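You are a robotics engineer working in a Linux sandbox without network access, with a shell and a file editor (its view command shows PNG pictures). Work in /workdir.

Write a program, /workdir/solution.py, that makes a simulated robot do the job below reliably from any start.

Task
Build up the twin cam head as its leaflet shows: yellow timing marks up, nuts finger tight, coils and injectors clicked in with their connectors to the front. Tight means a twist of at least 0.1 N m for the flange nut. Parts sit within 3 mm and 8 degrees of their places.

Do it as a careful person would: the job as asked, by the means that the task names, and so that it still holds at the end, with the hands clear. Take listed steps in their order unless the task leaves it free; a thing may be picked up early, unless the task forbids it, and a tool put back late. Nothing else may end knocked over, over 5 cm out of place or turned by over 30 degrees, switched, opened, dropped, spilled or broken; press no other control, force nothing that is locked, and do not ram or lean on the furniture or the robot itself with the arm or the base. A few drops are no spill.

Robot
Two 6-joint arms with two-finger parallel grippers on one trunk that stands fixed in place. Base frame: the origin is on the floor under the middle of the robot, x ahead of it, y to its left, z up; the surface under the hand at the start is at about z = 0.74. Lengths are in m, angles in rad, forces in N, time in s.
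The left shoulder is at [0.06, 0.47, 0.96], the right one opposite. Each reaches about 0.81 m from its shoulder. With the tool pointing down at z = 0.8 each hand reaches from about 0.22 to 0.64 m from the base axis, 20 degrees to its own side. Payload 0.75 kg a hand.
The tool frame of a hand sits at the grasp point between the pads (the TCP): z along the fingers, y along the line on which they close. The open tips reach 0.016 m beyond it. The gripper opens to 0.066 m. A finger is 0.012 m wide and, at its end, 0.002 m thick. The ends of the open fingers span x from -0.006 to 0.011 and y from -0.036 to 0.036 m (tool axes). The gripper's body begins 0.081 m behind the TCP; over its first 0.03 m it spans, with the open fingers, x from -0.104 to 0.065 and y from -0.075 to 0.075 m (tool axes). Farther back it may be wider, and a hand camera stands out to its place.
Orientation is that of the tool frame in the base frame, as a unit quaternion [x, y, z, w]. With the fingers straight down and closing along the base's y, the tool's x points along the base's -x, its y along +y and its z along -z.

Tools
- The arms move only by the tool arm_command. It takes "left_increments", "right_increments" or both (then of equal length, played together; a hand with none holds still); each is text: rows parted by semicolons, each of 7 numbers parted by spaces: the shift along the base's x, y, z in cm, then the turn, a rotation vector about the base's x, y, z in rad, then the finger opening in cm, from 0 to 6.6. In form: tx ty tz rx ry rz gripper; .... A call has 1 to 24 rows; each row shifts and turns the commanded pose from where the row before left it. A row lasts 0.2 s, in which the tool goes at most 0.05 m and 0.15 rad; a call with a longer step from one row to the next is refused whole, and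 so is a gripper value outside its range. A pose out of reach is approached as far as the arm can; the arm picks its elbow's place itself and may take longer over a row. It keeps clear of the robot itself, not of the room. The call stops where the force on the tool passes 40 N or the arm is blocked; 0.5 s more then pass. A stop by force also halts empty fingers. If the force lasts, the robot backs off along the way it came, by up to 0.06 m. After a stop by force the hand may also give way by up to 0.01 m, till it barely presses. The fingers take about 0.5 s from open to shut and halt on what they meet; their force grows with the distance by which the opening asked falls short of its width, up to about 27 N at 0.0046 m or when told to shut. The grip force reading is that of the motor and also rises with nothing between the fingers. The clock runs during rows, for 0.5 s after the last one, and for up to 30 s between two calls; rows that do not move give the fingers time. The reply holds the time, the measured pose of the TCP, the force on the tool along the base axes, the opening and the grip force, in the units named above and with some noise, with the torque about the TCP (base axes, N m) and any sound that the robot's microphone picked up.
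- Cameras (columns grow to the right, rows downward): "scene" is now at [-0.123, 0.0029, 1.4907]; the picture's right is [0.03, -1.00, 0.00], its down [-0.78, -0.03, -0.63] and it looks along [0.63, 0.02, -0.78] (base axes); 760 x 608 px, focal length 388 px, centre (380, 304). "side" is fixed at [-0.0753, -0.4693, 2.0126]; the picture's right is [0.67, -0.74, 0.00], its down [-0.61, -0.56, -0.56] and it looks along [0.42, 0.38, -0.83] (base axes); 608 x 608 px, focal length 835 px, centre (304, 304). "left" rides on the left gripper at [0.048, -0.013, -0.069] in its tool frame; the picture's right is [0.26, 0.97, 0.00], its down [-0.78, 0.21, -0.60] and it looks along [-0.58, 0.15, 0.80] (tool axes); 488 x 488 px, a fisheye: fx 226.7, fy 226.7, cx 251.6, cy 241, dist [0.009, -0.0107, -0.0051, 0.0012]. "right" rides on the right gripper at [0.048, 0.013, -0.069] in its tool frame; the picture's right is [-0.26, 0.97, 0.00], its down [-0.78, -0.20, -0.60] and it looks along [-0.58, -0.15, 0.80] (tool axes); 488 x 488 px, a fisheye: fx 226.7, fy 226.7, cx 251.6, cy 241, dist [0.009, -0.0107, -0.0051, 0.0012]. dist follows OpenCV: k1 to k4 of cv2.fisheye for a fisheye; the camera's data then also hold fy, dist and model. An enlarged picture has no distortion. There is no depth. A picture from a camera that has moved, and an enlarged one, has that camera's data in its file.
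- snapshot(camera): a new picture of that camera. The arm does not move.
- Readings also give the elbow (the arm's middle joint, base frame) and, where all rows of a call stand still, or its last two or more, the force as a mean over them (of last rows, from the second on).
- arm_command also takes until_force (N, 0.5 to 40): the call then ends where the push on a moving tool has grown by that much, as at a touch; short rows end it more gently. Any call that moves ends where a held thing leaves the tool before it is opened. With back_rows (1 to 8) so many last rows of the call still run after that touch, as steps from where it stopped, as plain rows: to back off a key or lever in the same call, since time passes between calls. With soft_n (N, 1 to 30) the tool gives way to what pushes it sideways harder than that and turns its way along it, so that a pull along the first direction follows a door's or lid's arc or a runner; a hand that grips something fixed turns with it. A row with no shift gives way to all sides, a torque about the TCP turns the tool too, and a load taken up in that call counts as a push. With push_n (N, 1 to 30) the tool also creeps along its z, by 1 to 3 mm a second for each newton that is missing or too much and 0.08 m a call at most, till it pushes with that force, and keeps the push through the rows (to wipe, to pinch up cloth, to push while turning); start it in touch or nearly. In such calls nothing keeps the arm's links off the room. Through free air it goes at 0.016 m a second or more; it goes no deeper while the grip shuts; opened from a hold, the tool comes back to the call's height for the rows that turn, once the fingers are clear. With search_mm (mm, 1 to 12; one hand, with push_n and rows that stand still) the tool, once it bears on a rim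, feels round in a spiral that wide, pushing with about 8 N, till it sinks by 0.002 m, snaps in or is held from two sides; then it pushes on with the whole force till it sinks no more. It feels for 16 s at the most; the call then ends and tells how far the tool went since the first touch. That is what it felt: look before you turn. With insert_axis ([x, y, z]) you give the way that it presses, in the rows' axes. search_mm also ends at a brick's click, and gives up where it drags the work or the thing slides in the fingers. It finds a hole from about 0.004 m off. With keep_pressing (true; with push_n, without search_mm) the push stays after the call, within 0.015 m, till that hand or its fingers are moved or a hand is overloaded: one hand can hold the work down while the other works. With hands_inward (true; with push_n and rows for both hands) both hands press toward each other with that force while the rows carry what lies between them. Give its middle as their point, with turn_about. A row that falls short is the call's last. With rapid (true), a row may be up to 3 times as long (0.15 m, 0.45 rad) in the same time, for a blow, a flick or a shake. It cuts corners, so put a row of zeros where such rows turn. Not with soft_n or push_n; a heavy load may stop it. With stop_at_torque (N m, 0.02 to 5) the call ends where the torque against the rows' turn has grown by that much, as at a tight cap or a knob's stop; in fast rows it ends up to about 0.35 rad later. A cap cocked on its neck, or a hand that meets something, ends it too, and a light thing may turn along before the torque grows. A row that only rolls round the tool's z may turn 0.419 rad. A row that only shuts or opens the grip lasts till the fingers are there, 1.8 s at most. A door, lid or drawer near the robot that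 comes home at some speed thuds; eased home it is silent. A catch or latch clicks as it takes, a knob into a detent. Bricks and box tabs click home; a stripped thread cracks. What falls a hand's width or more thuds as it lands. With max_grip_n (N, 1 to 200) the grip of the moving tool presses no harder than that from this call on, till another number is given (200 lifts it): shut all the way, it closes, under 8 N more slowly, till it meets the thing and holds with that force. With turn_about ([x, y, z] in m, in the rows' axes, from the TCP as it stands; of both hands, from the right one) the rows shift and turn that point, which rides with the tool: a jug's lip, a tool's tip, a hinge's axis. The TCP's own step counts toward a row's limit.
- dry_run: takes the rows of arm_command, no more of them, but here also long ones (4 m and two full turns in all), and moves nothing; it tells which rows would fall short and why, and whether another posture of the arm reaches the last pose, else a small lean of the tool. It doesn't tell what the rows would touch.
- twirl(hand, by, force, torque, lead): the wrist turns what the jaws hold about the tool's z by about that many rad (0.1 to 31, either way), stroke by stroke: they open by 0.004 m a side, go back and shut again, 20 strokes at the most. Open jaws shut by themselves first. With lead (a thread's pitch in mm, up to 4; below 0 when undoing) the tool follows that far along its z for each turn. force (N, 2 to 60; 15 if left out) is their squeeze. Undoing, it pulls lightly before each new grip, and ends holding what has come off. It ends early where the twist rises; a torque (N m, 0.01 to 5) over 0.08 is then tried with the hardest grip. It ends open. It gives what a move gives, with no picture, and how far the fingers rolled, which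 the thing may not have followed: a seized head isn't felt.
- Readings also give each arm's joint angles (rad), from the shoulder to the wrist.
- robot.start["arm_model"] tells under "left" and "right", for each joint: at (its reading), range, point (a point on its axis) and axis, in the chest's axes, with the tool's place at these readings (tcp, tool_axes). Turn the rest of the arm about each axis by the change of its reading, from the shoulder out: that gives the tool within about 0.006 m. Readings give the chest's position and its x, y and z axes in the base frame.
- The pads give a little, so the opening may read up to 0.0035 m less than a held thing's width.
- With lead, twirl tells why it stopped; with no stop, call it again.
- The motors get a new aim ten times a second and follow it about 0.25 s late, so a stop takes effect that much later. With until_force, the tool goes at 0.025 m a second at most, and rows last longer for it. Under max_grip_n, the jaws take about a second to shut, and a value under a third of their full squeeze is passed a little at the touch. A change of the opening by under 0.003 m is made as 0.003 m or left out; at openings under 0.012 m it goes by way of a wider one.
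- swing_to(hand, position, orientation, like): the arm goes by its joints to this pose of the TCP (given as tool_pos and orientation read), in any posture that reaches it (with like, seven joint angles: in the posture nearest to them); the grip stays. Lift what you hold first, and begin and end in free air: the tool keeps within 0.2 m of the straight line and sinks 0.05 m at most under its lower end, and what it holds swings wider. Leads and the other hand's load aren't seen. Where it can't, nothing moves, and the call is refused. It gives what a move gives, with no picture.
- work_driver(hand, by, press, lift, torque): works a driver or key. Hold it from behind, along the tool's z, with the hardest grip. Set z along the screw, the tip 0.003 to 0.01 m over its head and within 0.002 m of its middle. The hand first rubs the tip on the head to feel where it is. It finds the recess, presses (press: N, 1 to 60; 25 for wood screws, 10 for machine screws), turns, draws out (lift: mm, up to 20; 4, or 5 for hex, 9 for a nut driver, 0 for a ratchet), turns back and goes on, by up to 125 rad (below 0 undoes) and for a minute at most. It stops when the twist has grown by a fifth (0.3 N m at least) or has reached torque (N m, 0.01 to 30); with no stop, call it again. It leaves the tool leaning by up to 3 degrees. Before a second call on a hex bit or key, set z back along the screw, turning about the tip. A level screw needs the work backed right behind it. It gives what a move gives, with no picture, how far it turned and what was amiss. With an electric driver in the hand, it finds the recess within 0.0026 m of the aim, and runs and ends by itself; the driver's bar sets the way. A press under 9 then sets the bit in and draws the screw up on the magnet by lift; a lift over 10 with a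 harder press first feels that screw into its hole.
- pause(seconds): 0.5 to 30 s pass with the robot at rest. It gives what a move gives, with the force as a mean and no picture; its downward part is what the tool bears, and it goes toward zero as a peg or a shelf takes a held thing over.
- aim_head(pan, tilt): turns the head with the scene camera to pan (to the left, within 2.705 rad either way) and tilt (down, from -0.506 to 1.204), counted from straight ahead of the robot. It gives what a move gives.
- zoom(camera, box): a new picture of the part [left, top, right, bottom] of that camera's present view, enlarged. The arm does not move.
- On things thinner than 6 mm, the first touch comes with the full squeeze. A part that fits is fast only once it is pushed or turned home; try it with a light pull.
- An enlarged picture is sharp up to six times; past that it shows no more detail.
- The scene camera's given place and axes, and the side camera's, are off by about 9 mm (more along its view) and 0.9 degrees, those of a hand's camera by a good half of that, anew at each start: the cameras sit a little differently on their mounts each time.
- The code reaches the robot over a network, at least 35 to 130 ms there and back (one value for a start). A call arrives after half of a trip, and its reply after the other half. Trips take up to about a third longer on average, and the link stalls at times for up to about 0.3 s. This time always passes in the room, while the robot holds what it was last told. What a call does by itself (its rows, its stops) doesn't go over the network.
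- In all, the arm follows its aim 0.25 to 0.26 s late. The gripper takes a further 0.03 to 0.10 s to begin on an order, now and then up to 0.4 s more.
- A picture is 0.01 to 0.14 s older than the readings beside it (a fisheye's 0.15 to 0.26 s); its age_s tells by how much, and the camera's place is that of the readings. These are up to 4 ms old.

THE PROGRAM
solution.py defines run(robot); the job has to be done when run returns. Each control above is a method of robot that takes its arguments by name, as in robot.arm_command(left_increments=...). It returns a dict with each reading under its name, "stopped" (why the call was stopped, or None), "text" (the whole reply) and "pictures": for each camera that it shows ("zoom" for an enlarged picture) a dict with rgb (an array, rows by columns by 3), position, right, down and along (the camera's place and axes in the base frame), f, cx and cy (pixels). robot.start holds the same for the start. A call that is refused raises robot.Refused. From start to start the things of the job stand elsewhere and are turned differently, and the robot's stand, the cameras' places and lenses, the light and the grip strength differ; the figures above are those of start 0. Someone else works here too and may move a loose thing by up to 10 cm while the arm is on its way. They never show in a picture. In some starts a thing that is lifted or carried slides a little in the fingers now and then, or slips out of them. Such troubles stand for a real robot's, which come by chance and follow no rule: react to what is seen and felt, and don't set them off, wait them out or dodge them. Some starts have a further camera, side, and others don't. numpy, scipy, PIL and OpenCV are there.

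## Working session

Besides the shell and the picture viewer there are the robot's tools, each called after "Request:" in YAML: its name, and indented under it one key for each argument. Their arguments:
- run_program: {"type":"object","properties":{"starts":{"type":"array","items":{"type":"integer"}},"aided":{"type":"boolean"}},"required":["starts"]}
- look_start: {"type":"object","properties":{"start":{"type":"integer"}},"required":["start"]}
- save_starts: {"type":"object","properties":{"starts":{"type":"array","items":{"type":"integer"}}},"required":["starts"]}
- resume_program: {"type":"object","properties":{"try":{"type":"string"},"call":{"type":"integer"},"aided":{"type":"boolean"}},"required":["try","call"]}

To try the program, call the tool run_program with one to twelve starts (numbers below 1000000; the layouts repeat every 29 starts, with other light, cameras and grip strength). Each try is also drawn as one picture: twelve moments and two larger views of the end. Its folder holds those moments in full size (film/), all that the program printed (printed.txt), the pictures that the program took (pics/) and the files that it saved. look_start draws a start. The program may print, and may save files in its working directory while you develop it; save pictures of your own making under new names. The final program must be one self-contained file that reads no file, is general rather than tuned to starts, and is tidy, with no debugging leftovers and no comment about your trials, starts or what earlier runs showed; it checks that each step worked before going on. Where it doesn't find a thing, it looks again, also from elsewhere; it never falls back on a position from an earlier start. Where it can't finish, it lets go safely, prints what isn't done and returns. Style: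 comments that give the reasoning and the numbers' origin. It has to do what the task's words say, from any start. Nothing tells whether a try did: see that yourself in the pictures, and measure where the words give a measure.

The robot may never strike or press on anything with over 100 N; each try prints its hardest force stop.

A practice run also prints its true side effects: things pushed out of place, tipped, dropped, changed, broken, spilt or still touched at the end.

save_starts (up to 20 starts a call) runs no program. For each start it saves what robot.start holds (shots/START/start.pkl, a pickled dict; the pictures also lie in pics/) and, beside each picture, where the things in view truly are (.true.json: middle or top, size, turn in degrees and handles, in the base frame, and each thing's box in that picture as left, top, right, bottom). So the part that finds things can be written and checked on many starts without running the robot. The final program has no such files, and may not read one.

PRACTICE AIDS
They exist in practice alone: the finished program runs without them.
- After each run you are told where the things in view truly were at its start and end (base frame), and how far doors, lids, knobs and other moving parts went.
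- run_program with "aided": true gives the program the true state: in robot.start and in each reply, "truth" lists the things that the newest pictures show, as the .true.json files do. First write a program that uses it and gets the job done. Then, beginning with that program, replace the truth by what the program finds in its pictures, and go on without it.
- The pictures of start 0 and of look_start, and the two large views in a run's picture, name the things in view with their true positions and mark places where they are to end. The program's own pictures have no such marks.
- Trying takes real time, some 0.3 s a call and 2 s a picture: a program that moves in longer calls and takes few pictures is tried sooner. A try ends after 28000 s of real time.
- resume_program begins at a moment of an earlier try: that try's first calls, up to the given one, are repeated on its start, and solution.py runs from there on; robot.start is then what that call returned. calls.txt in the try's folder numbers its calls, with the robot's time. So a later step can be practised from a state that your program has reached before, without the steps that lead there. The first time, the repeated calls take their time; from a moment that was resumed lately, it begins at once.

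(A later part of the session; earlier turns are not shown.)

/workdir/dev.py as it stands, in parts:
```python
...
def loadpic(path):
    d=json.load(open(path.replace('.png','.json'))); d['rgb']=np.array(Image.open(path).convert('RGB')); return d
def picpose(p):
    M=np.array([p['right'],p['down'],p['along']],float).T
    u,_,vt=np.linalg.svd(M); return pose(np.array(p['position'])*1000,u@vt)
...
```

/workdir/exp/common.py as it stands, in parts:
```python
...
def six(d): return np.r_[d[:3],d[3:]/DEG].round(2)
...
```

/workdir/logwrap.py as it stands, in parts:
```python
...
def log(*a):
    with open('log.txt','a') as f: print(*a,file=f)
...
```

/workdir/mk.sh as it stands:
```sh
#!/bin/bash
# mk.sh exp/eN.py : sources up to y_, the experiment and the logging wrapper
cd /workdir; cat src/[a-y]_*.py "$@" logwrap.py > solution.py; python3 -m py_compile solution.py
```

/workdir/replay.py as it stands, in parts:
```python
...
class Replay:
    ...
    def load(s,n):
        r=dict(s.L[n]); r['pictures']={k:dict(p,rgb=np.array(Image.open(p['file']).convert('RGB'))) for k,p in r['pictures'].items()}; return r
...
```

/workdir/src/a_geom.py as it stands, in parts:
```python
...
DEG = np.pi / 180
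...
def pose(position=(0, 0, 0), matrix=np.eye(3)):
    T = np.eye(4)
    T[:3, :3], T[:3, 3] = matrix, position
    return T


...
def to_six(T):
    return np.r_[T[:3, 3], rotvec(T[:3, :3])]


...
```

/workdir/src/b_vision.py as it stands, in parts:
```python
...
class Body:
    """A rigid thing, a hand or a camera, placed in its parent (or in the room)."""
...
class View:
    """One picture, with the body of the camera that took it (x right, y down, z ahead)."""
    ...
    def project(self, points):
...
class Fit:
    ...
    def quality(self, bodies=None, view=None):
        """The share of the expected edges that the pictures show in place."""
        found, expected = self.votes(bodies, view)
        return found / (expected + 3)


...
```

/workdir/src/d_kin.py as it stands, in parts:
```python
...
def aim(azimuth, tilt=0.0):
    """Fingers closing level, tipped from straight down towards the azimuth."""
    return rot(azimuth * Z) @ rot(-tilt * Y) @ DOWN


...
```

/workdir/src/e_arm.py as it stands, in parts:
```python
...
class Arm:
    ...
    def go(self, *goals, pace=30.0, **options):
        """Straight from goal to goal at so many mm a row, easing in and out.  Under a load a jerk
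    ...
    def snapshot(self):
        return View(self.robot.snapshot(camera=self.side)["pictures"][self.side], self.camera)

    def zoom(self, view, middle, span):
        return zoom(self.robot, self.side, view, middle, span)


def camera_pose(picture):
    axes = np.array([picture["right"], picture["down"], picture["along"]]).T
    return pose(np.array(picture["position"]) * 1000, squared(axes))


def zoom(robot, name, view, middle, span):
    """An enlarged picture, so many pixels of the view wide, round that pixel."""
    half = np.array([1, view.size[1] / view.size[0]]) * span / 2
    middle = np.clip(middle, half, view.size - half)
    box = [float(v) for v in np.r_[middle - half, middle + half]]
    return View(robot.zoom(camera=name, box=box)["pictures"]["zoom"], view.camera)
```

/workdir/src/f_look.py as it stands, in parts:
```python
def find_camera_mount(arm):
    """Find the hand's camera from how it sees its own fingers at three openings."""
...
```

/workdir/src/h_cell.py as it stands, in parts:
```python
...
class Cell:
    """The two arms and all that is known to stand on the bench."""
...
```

```bash
cd /workdir && for e in 13 14 16 18 20; do echo "#### e$e"; cat exp/e$e.py; done; ls shots shots/0 shots/0/*
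```

```text
#### e13
def about(point,angle): return shift(*point)@turn(angle*Z)@shift(*-np.array(point))
def experiment(robot):
    c=restore(robot,'/workdir/runs/030_start1/ck_on.pkl'); W=c.W; L,R=c.left,c.right; head=c.head
    s=W['n0']; seat=head.T@shift(-70,95,128); ax=seat[:3,3]
    log('q',L.q,'nut',six(to_six(inv(seat)@s.world)))
    L.held=None; s.attach(None); s.T=pose((*ax[:2],s.T[2,3]),rot(yaw_of(s.T)*Z)); L.grip(22)
    def measure():
        c.look(L,s,[.3,.3,1.5,.003,.003,.1]); s.T=pose((*ax[:2],s.T[2,3]),rot(yaw_of(s.T)*Z))
        log('   nut z %.2f yaw %.1f'%(s.T[2,3]-ax[2],yaw_of(s.T)/DEG),nut_truth(c,L,ax),'t',L.reply['t'])
    measure()
    for k in range(15):
        yaw=60*DEG+wrap(yaw_of(s.T),60*DEG)-30*DEG*0
        goal=pose(s.T[:3,3],rot(yaw*Z))@hold((0,0,5),0)
        L.go(about(ax,-90*DEG)@goal,goal) if k else L.go(goal); L.slide(np.zeros(3),goal[:3,3]-L.hand.T[:3,3]); m0=six(difference(L.hand.T,goal))
        L.grip(0); w0=L.width; H=L.hand.T.copy()
        sweep_=180*DEG
        L.follow([shift(z=-0.6*t)@about(ax,-sweep_*t)@H for t in np.linspace(0,1,25)[1:]],free=False,push=np.array([0,0,-1.,0,0,0]))
        log(k,'miss',m0[:3],'w %.1f %.1f'%(w0,L.width),'end',six(difference(L.hand.T,about(ax,-sweep_)@H)),L.force,L.reply['left_ft_torque'],L.reply['stopped'],L.reply.get('sound'))
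        s.T=shift(z=-0.6)@about(ax,-sweep_)@s.T
        L.grip(22); measure()
        if s.T[2,3]-ax[2]<0.3 and abs(L.width-w0)>0.5 and k>13: break
#### e14
def nut_grasp(tilt): return hold((2*tilt/(56*DEG),0,4.5),tilt)
def experiment(robot):
    c=restore(robot,'/workdir/runs/029_start1/ck_bridges.pkl'); W=c.W; L,R=c.left,c.right; head=c.head
    s=W['n0']; stage=pose((360,-20,740)); stage_nut(c,s,stage)
    checkpoint(c,'staged')
    seat=head.T@shift(70,-95,128); ax=seat[:3,3].copy(); mid=L.kinematics.bearing(ax); seat=pose(ax,rot(mid*Z))
    gl=nut_grasp(52*DEG)
    log('merits',[round(c.merit(L,s.T@S@gl,26,[]),2) for S in s.turns])
    c.pick(L,s,gl,26,12.4,[2,2,.3,.003,.003,.05]); log('q',L.q)
    travel(L,shift(z=23)@seat@inv(s.T),c.others()); log('q',L.q)
    c.look(L,s,[1,.5,1,.02,.02,.03])
    for h in (18,16):
        L.go(shift(z=h)@seat@inv(s.T),pace=8); log(' go miss',six(difference(s.world,shift(z=h)@seat)))
    checkpoint(c,'over')
    local=apply(s.T,np.zeros(3)); rim=apply(seat,9.5*Z)
    L.sink(local,rim,0.6,above=1.8); log('poised',apply(L.hand.T,local)-rim)
    for k in range(3):
        m=rim-apply(L.hand.T,local); m[:2]*=.6; m[2]=-3
        L.slide(local,m,free=False); log('down',apply(L.hand.T,local)-rim,L.force,nut_truth(c,L,ax))
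    c.look(L,s,[1,.5,1,.02,.02,.03]); log('seen',six(difference(s.world,seat)))
    film(c,'on',ax,120)
    checkpoint(c,'on')
#### e16
def experiment(robot):
    c=restore(robot,'/workdir/runs/030_start1/ck_on.pkl'); W=c.W; L,R=c.left,c.right; head=c.head
    s=W['n0']; seat=head.T@shift(-70,95,128); ax=seat[:3,3].copy()
    L.held=None; s.attach(None); s.T=pose(ax+7.5*Z,rot(yaw_of(s.T)*Z)); L.grip(24)
    def measure():
        c.look(L,s,[.3,.3,1.5,.003,.003,.1]); s.T=pose((*ax[:2],s.T[2,3]),rot(yaw_of(s.T)*Z))
        log('   nut z %.2f yaw %.1f'%(s.T[2,3]-ax[2],yaw_of(s.T)/DEG),nut_truth(c,L,ax),'t',L.reply['t'])
    def back():
        goal=pose(s.T[:3,3],rot(60*DEG*Z))@hold((0,0,4.5),0); a=(60*DEG-azimuth_of(L.hand.T)+.1)%(2*np.pi)-.1
        L.orbit(about(ax,-a)@goal,ax,a,opening=26); L.slide(np.zeros(3),(goal-L.hand.T)[:3,3],upright=1)
    for k in range(11):
        back(); L.orbit(L.hand.T,ax,-np.pi,.62,free=False,opening=0,push=np.array([0,0,-1.,0,0,0])); s.T=shift(z=-.62)@about(ax,-np.pi)@s.T
        log(k,L.width)
    back(); measure(); checkpoint(c,'near')
    L.grip(0); H=L.hand.T.copy()
    L.orbit(H,ax,-120*DEG,.4,free=False)
    for a in range(124,250,4):
        L.follow([shift(z=-.5)@about(ax,-a*DEG)@H],free=False)
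        log(a,'%.1f'%(wrap(azimuth_of(H)-azimuth_of(L.hand.T)-np.pi)/DEG+180),'w %.1f'%L.width,'F',L.reply['left_grip_force'],'tz',L.reply['left_ft_torque'][2],nut_truth(c,L,ax)[2] if a%8==0 else '')
#### e18
def experiment(robot):
    c=restore(robot,'/workdir/runs/029_start1/ck_bridges.pkl'); W=c.W; L,R=c.left,c.right; head=c.head
    for name,shape,xy,top,ln,gz,wd in (('i0',injector_shape,PORTS[0],BOSS_TOP,63.6,-27,17.4),('k0',coil_shape,WELLS[0],WELL_TOP,106.4,-16,29)):
        s=W[name]; s.shape=shape(); Part.__init__(s,s.name,s.T,s.shape); c.marks.remove(s); mouth=head.T@shift(*xy,top+ln)
        gl,m=c.best_grasp(L,s,[s.T,mouth,shift(z=-18)@mouth],[hold((0,0,gz),t*DEG) for t in (25,30,35,40,45,50)],wd+12)
        c.pick(L,s,gl,wd+14,wd,[1.5,1.5,1,.02,.02,.05])
        L.go(shift(z=15)@L.hand.T,pace=8)
        c.look(L,s,[1,.5,1,.03,.03,.03],span=250)
        travel(L,shift(430,20,820+ln/2)@inv(s.T),c.others())
        travel(R,pose((420,-50,835),aim(70*DEG,40*DEG)),c.others()); v=R.snapshot(); f=sight(R,c.marks,v); z=R.zoom(v,v.project(apply(s.world,(0,0,-ln/2))),ln*2.2)
        dump(name+'R',z,s.world); park(c,R)
        travel(L,shift(z=14)@mouth@inv(s.T),c.others())
        c.look(L,s,[1,.5,1,.03,.03,.03],span=200)
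        v=L.snapshot(); dump(name+'L',L.zoom(v,v.project(apply(s.world,(0,0,-ln*.7))),130),s.world)
        for h in (10,8): L.go(shift(z=h)@mouth@inv(s.T),pace=8); log(' go miss',six(difference(s.world,shift(z=h)@mouth)))
        checkpoint(c,'over'+name)
        tip=np.array([0,0,-ln]); ok=c.enter(L,tip,apply(mouth,tip),70); log('ENTER',ok,six(difference(s.world,mouth)))
        checkpoint(c,'in'+name)
        for F in (6,10,14,18,22,26):
            L.press(apply(s.T,tip),F); log(' press',F,six(difference(s.world,mouth)),L.force,sounds(L.reply),L.reply['stopped'])
        L.bear(0); log(' eased',six(difference(s.world,mouth)),L.force)
        c.release(L,wd+12); c.look(L,s,[.5,.5,3,.01,.01,.05]); log(' lies',six(difference(s.T,mouth)),truth_of(L,'injector' if name=='i0' else 'coil',mouth[:3,3]))
        film(c,name,s.T[:3,3]-20*Z,70)
#### e20
def experiment(robot):
    c=restore(robot,'/workdir/runs/038_start1/ck_ink1.pkl'); W=c.W; L,R=c.left,c.right; head=c.head
    s=W['k1']; mouth=head.T@shift(*WELLS[1],WELL_TOP+COIL_LENGTH)
    for d in (45,56,61):
        L.go(shift(z=-d)@mouth@inv(s.T),pace=6,free=False)
    for F in (10,20,26,30,33,36,39,42):
        L.press(apply(s.T,(0,0,-40)),F); log(' press',F,six(difference(s.world,mouth)),L.force,L.reply['left_ft_torque'],sounds(L.reply),L.reply['stopped'],'q',L.q.round(3).tolist())
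        if sounds(L.reply) or L.reply['stopped']: break
    L.press(apply(s.T,(0,0,-40)),2); log(' eased',six(difference(s.world,mouth)),L.force)
    c.release(L,41); c.look(L,s,[.5,.5,3,.01,.01,.05]); log(' lies',six(difference(s.T,mouth)),truth_of(L,'coil',mouth[:3,3]))
    film(c,'k',s.T[:3,3]-20*Z,70)
shots/0/start.pkl

shots:
0
1
10
11
12
13
14
2
3
4
5
6
7
8
9

shots/0:
pics
start.pkl

shots/0/pics:
000_left.json
000_left.png
000_left.true.json
000_right.json
000_right.png
000_right.true.json
000_scene.json
000_scene.png
000_scene.true.json
000_side.json
000_side.png
000_side.true.json
```

View /workdir/start0/pics/000_scene.png

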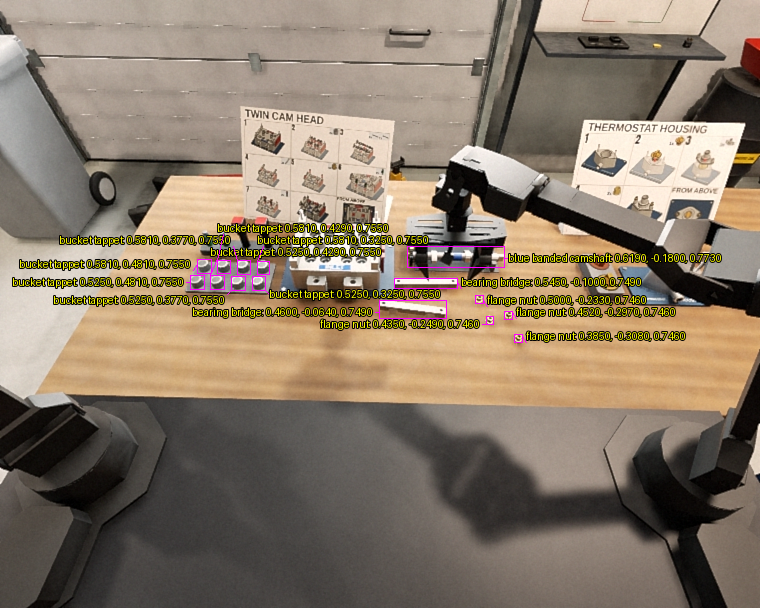

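```bash
cd /workdir && wc -l m?.py t?.py && cat t1.py && cat t2.py | head -60 && python3 - <<'E'
import json
for s in (0,1,5):
    t=json.load(open(f'shots/{s}/pics/000_scene.true.json'))
    t=t if isinstance(t,list) else t.get('things',t)
    print(s,[(x['name'],[round(v*1000) for v in x.get('centre',[])],x.get('yaw')) for x in t])
E
```

```text
    8 m0.py
   25 m1.py
    4 m2.py
   16 m3.py
   27 m4.py
   53 m5.py
   33 m6.py
    9 m7.py
   60 m8.py
   19 m9.py
   14 t1.py
   15 t2.py
  283 total
import json,glob,pickle,numpy as np
for s in range(15):
    d=pickle.load(open(f'shots/{s}/start.pkl','rb'))
    th={}
    for f in glob.glob(f'shots/{s}/pics/*.true.json'):
        for t in json.load(open(f))['things']:
            th[(t['name'],tuple(t.get('centre',t.get('top'))))]=t
    p=d['pictures']['scene']
    print('start',s,list(d['pictures']),'scene',np.round(p['position'],3),'f',p['f'],p['rgb'].shape,'head',d['head pan, tilt'],'chest',d['chest position'],'L',d['left_tool_pos'],'R',d['right_tool_pos'], 'fish',d['pictures']['left']['f'],d['pictures']['left']['cx'],d['pictures']['left']['cy'],d['pictures']['left']['rgb'].shape)
    names=sorted(set(k[0] for k in th))
    for n in names:
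        L=[t for k,t in sorted(th.items()) if k[0]==n]
        if n=='bucket tappet': L=[L[0],L[-1]]
        print('   ',n,L[0].get('size'),[(t.get('centre'),t.get('yaw'),) + ((t['tilt'],) if t.get('tilt') else ()) for t in L])
import json,numpy as np
def cam(f): return json.load(open(f))
def ray(c,u,v):
    d=np.array(c['along'])+np.array(c['right'])*(u-c['cx'])/c['f']+np.array(c['down'])*(v-c['cy'])/c['f']
    return np.array(c['position']),d/np.linalg.norm(d)
def tri(rs):
    A=sum(np.eye(3)-np.outer(d,d) for p,d in rs); b=sum((np.eye(3)-np.outer(d,d))@p for p,d in rs)
    x=np.linalg.solve(A,b); return np.round(x,4),[round(np.linalg.norm(np.cross(x-p,d)),4) for p,d in rs]
a=cam('runs/001_start0/pics/011_zoom.json'); b=cam('runs/001_start0/pics/012_zoom.json')
print(a,b)
for n,p,q in [('stud far left',(151,63),(133,403)),('stud far right',(592,73),(311,527)),('stud near left',(98,288),(13,502)),('bore',(236,199),(141,481)),('bore',(317,200),(174,503)),('bore',(434,202),(221,538)),('bore',(517,203),(256,562)),('bore n',(208,342),(67,544)),('bore n',(295,343),(100,568)),('tube',(259,232),(119,508)),('tube',(467,236),(201,568))]:
    print(n,tri([ray(a,*p),ray(b,*q)]))
a=cam('runs/001_start0/pics/010_zoom.json'); b=cam('runs/001_start0/pics/013_zoom.json')
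for n,p,q in [('tap',(142,480),(97,284)),('tap',(545,391),(427,396)),('inj',(194,194),(293,62)),('inj',(300,196),(363,112)),('coil',(397,120),(441,104)),('coil',(539,124),(538,174))]:
    print(n,tri([ray(a,*p),ray(b,*q)]))
0 [('bucket tappet', [525, 325, 755], -90.0), ('bucket tappet', [525, 377, 755], -90.0), ('bucket tappet', [525, 429, 755], -90.0), ('bucket tappet', [525, 481, 755], -90.0), ('bucket tappet', [581, 325, 755], -90.0), ('bucket tappet', [581, 377, 755], -90.0), ('bucket tappet', [581, 429, 755], -90.0), ('bucket tappet', [581, 481, 755], -90.0), ('blue banded camshaft', [619, -180, 773], -90.0), ('red banded camshaft', [683, -180, 773], -90.0), ('bearing bridge', [460, -64, 749], -8.0), ('bearing bridge', [545, -100, 749], 2.0), ('flange nut', [435, -249, 746], -79.0), ('flange nut', [452, -297, 746], -50.0), ('flange nut', [500, -233, 746], -56.0), ('flange nut', [385, -308, 746], -127.0)]
1 [('bucket tappet', [525, 325, 755], -90.0), ('bucket tappet', [525, 377, 755], -90.0), ('bucket tappet', [525, 429, 755], -90.0), ('bucket tappet', [525, 481, 755], -90.0), ('bucket tappet', [581, 325, 755], -90.0), ('bucket tappet', [581, 377, 755], -90.0), ('bucket tappet', [581, 429, 755], -90.0), ('bucket tappet', [581, 481, 755], -90.0), ('blue banded camshaft', [619, -180, 773], -90.0), ('red banded camshaft', [683, -180, 773], -90.0), ('bearing bridge', [557, -137, 749], 0.0), ('bearing bridge', [431, -155, 749], -35.0), ('flange nut', [543, -244, 746], -82.0), ('flange nut', [621, -342, 746], -93.0), ('flange nut', [541, -296, 746], -99.0), ('flange nut', [370, -285, 746], -67.0)]
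5 [('bucket tappet', [525, 325, 755], -90.0), ('bucket tappet', [525, 377, 755], -90.0), ('bucket tappet', [525, 429, 755], -90.0), ('bucket tappet', [525, 481, 755], -90.0), ('bucket tappet', [581, 325, 755], -90.0), ('bucket tappet', [581, 377, 755], -90.0), ('bucket tappet', [581, 429, 755], -90.0), ('bucket tappet', [581, 481, 755], -90.0), ('blue banded camshaft', [619, -180, 773], -90.0), ('red banded camshaft', [683, -180, 773], -90.0), ('bearing bridge', [450, -68, 749], 0.0), ('bearing bridge', [516, -110, 749], -16.0), ('flange nut', [553, -219, 746], -112.0), ('flange nut', [507, -339, 746], -104.0), ('flange nut', [410, -129, 746], -71.0), ('flange nut', [501, -219, 746], -52.0)]
```

```bash
cd /workdir && python3 - <<'E'
from dev import *
ims=[]
for s in range(15):
    p=loadpic(f'shots/{s}/pics/000_scene.png'); v=View(p,Body('c',picpose(p)))
    U,V=np.meshgrid(np.arange(560,-760,-2.5),np.arange(900,230,-2.5))
    px=v.project(np.stack([V,U,0*U+740],-1)).astype(np.float32)
    ims.append(cv2.remap(v.rgb,px,None,cv2.INTER_CUBIC))
rows=[np.hstack(ims[i:i+3]) for i in range(0,15,3)]
cv2.imwrite('tmp/a.png',np.vstack(rows)[...,::-1])
E
```

```text
(no output)
```

View /workdir/tmp/a.png

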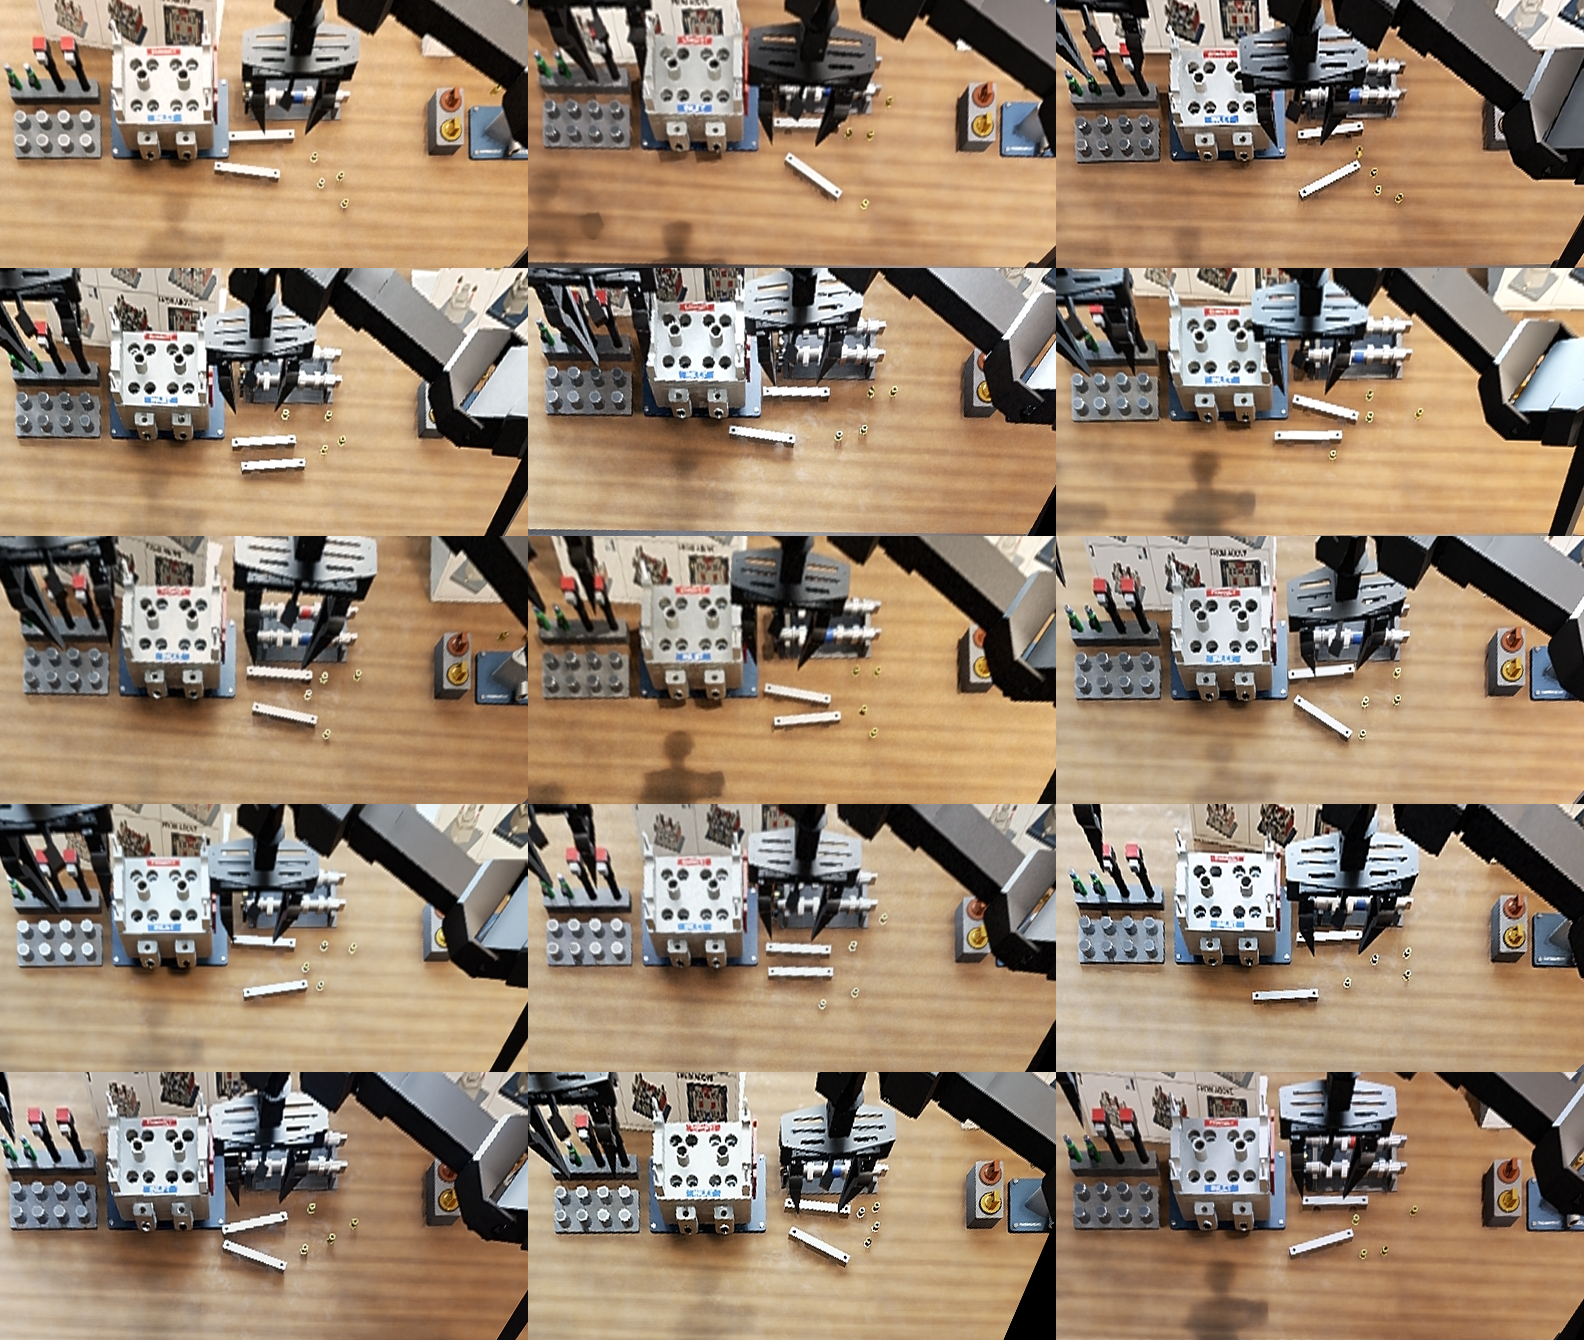

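```bash
cd /workdir && cat > exp/e21.py <<'E'
def experiment(robot):
    c=Cell(robot); L,R=c.left,c.right
    R.go(pose((280,-440,930),aim(10*DEG))); L.go(pose((280,440,930),aim(-10*DEG)))
    robot.aim_head(pan=0,tilt=0.85)
    p=robot.snapshot(camera='scene')['pictures']['scene']; v=View(p,Body('scene',camera_pose(p)))
    for y in (380,0,-380):
        m=np.array([520,y,770.]); px=v.project(m); span=np.ptp(v.project(m+np.array([(0,300,0),(0,-300,0)]))[:,0])
        zoom(robot,'scene',v,px,span)
    for a in (L,R):
        f=find_camera_mount(a); log(a.side,'mount',f.quality(),six(to_six(a.camera.T)))
E
./mk.sh exp/common.py exp/patch.py exp/e21.py
```

```text
(no output)
```

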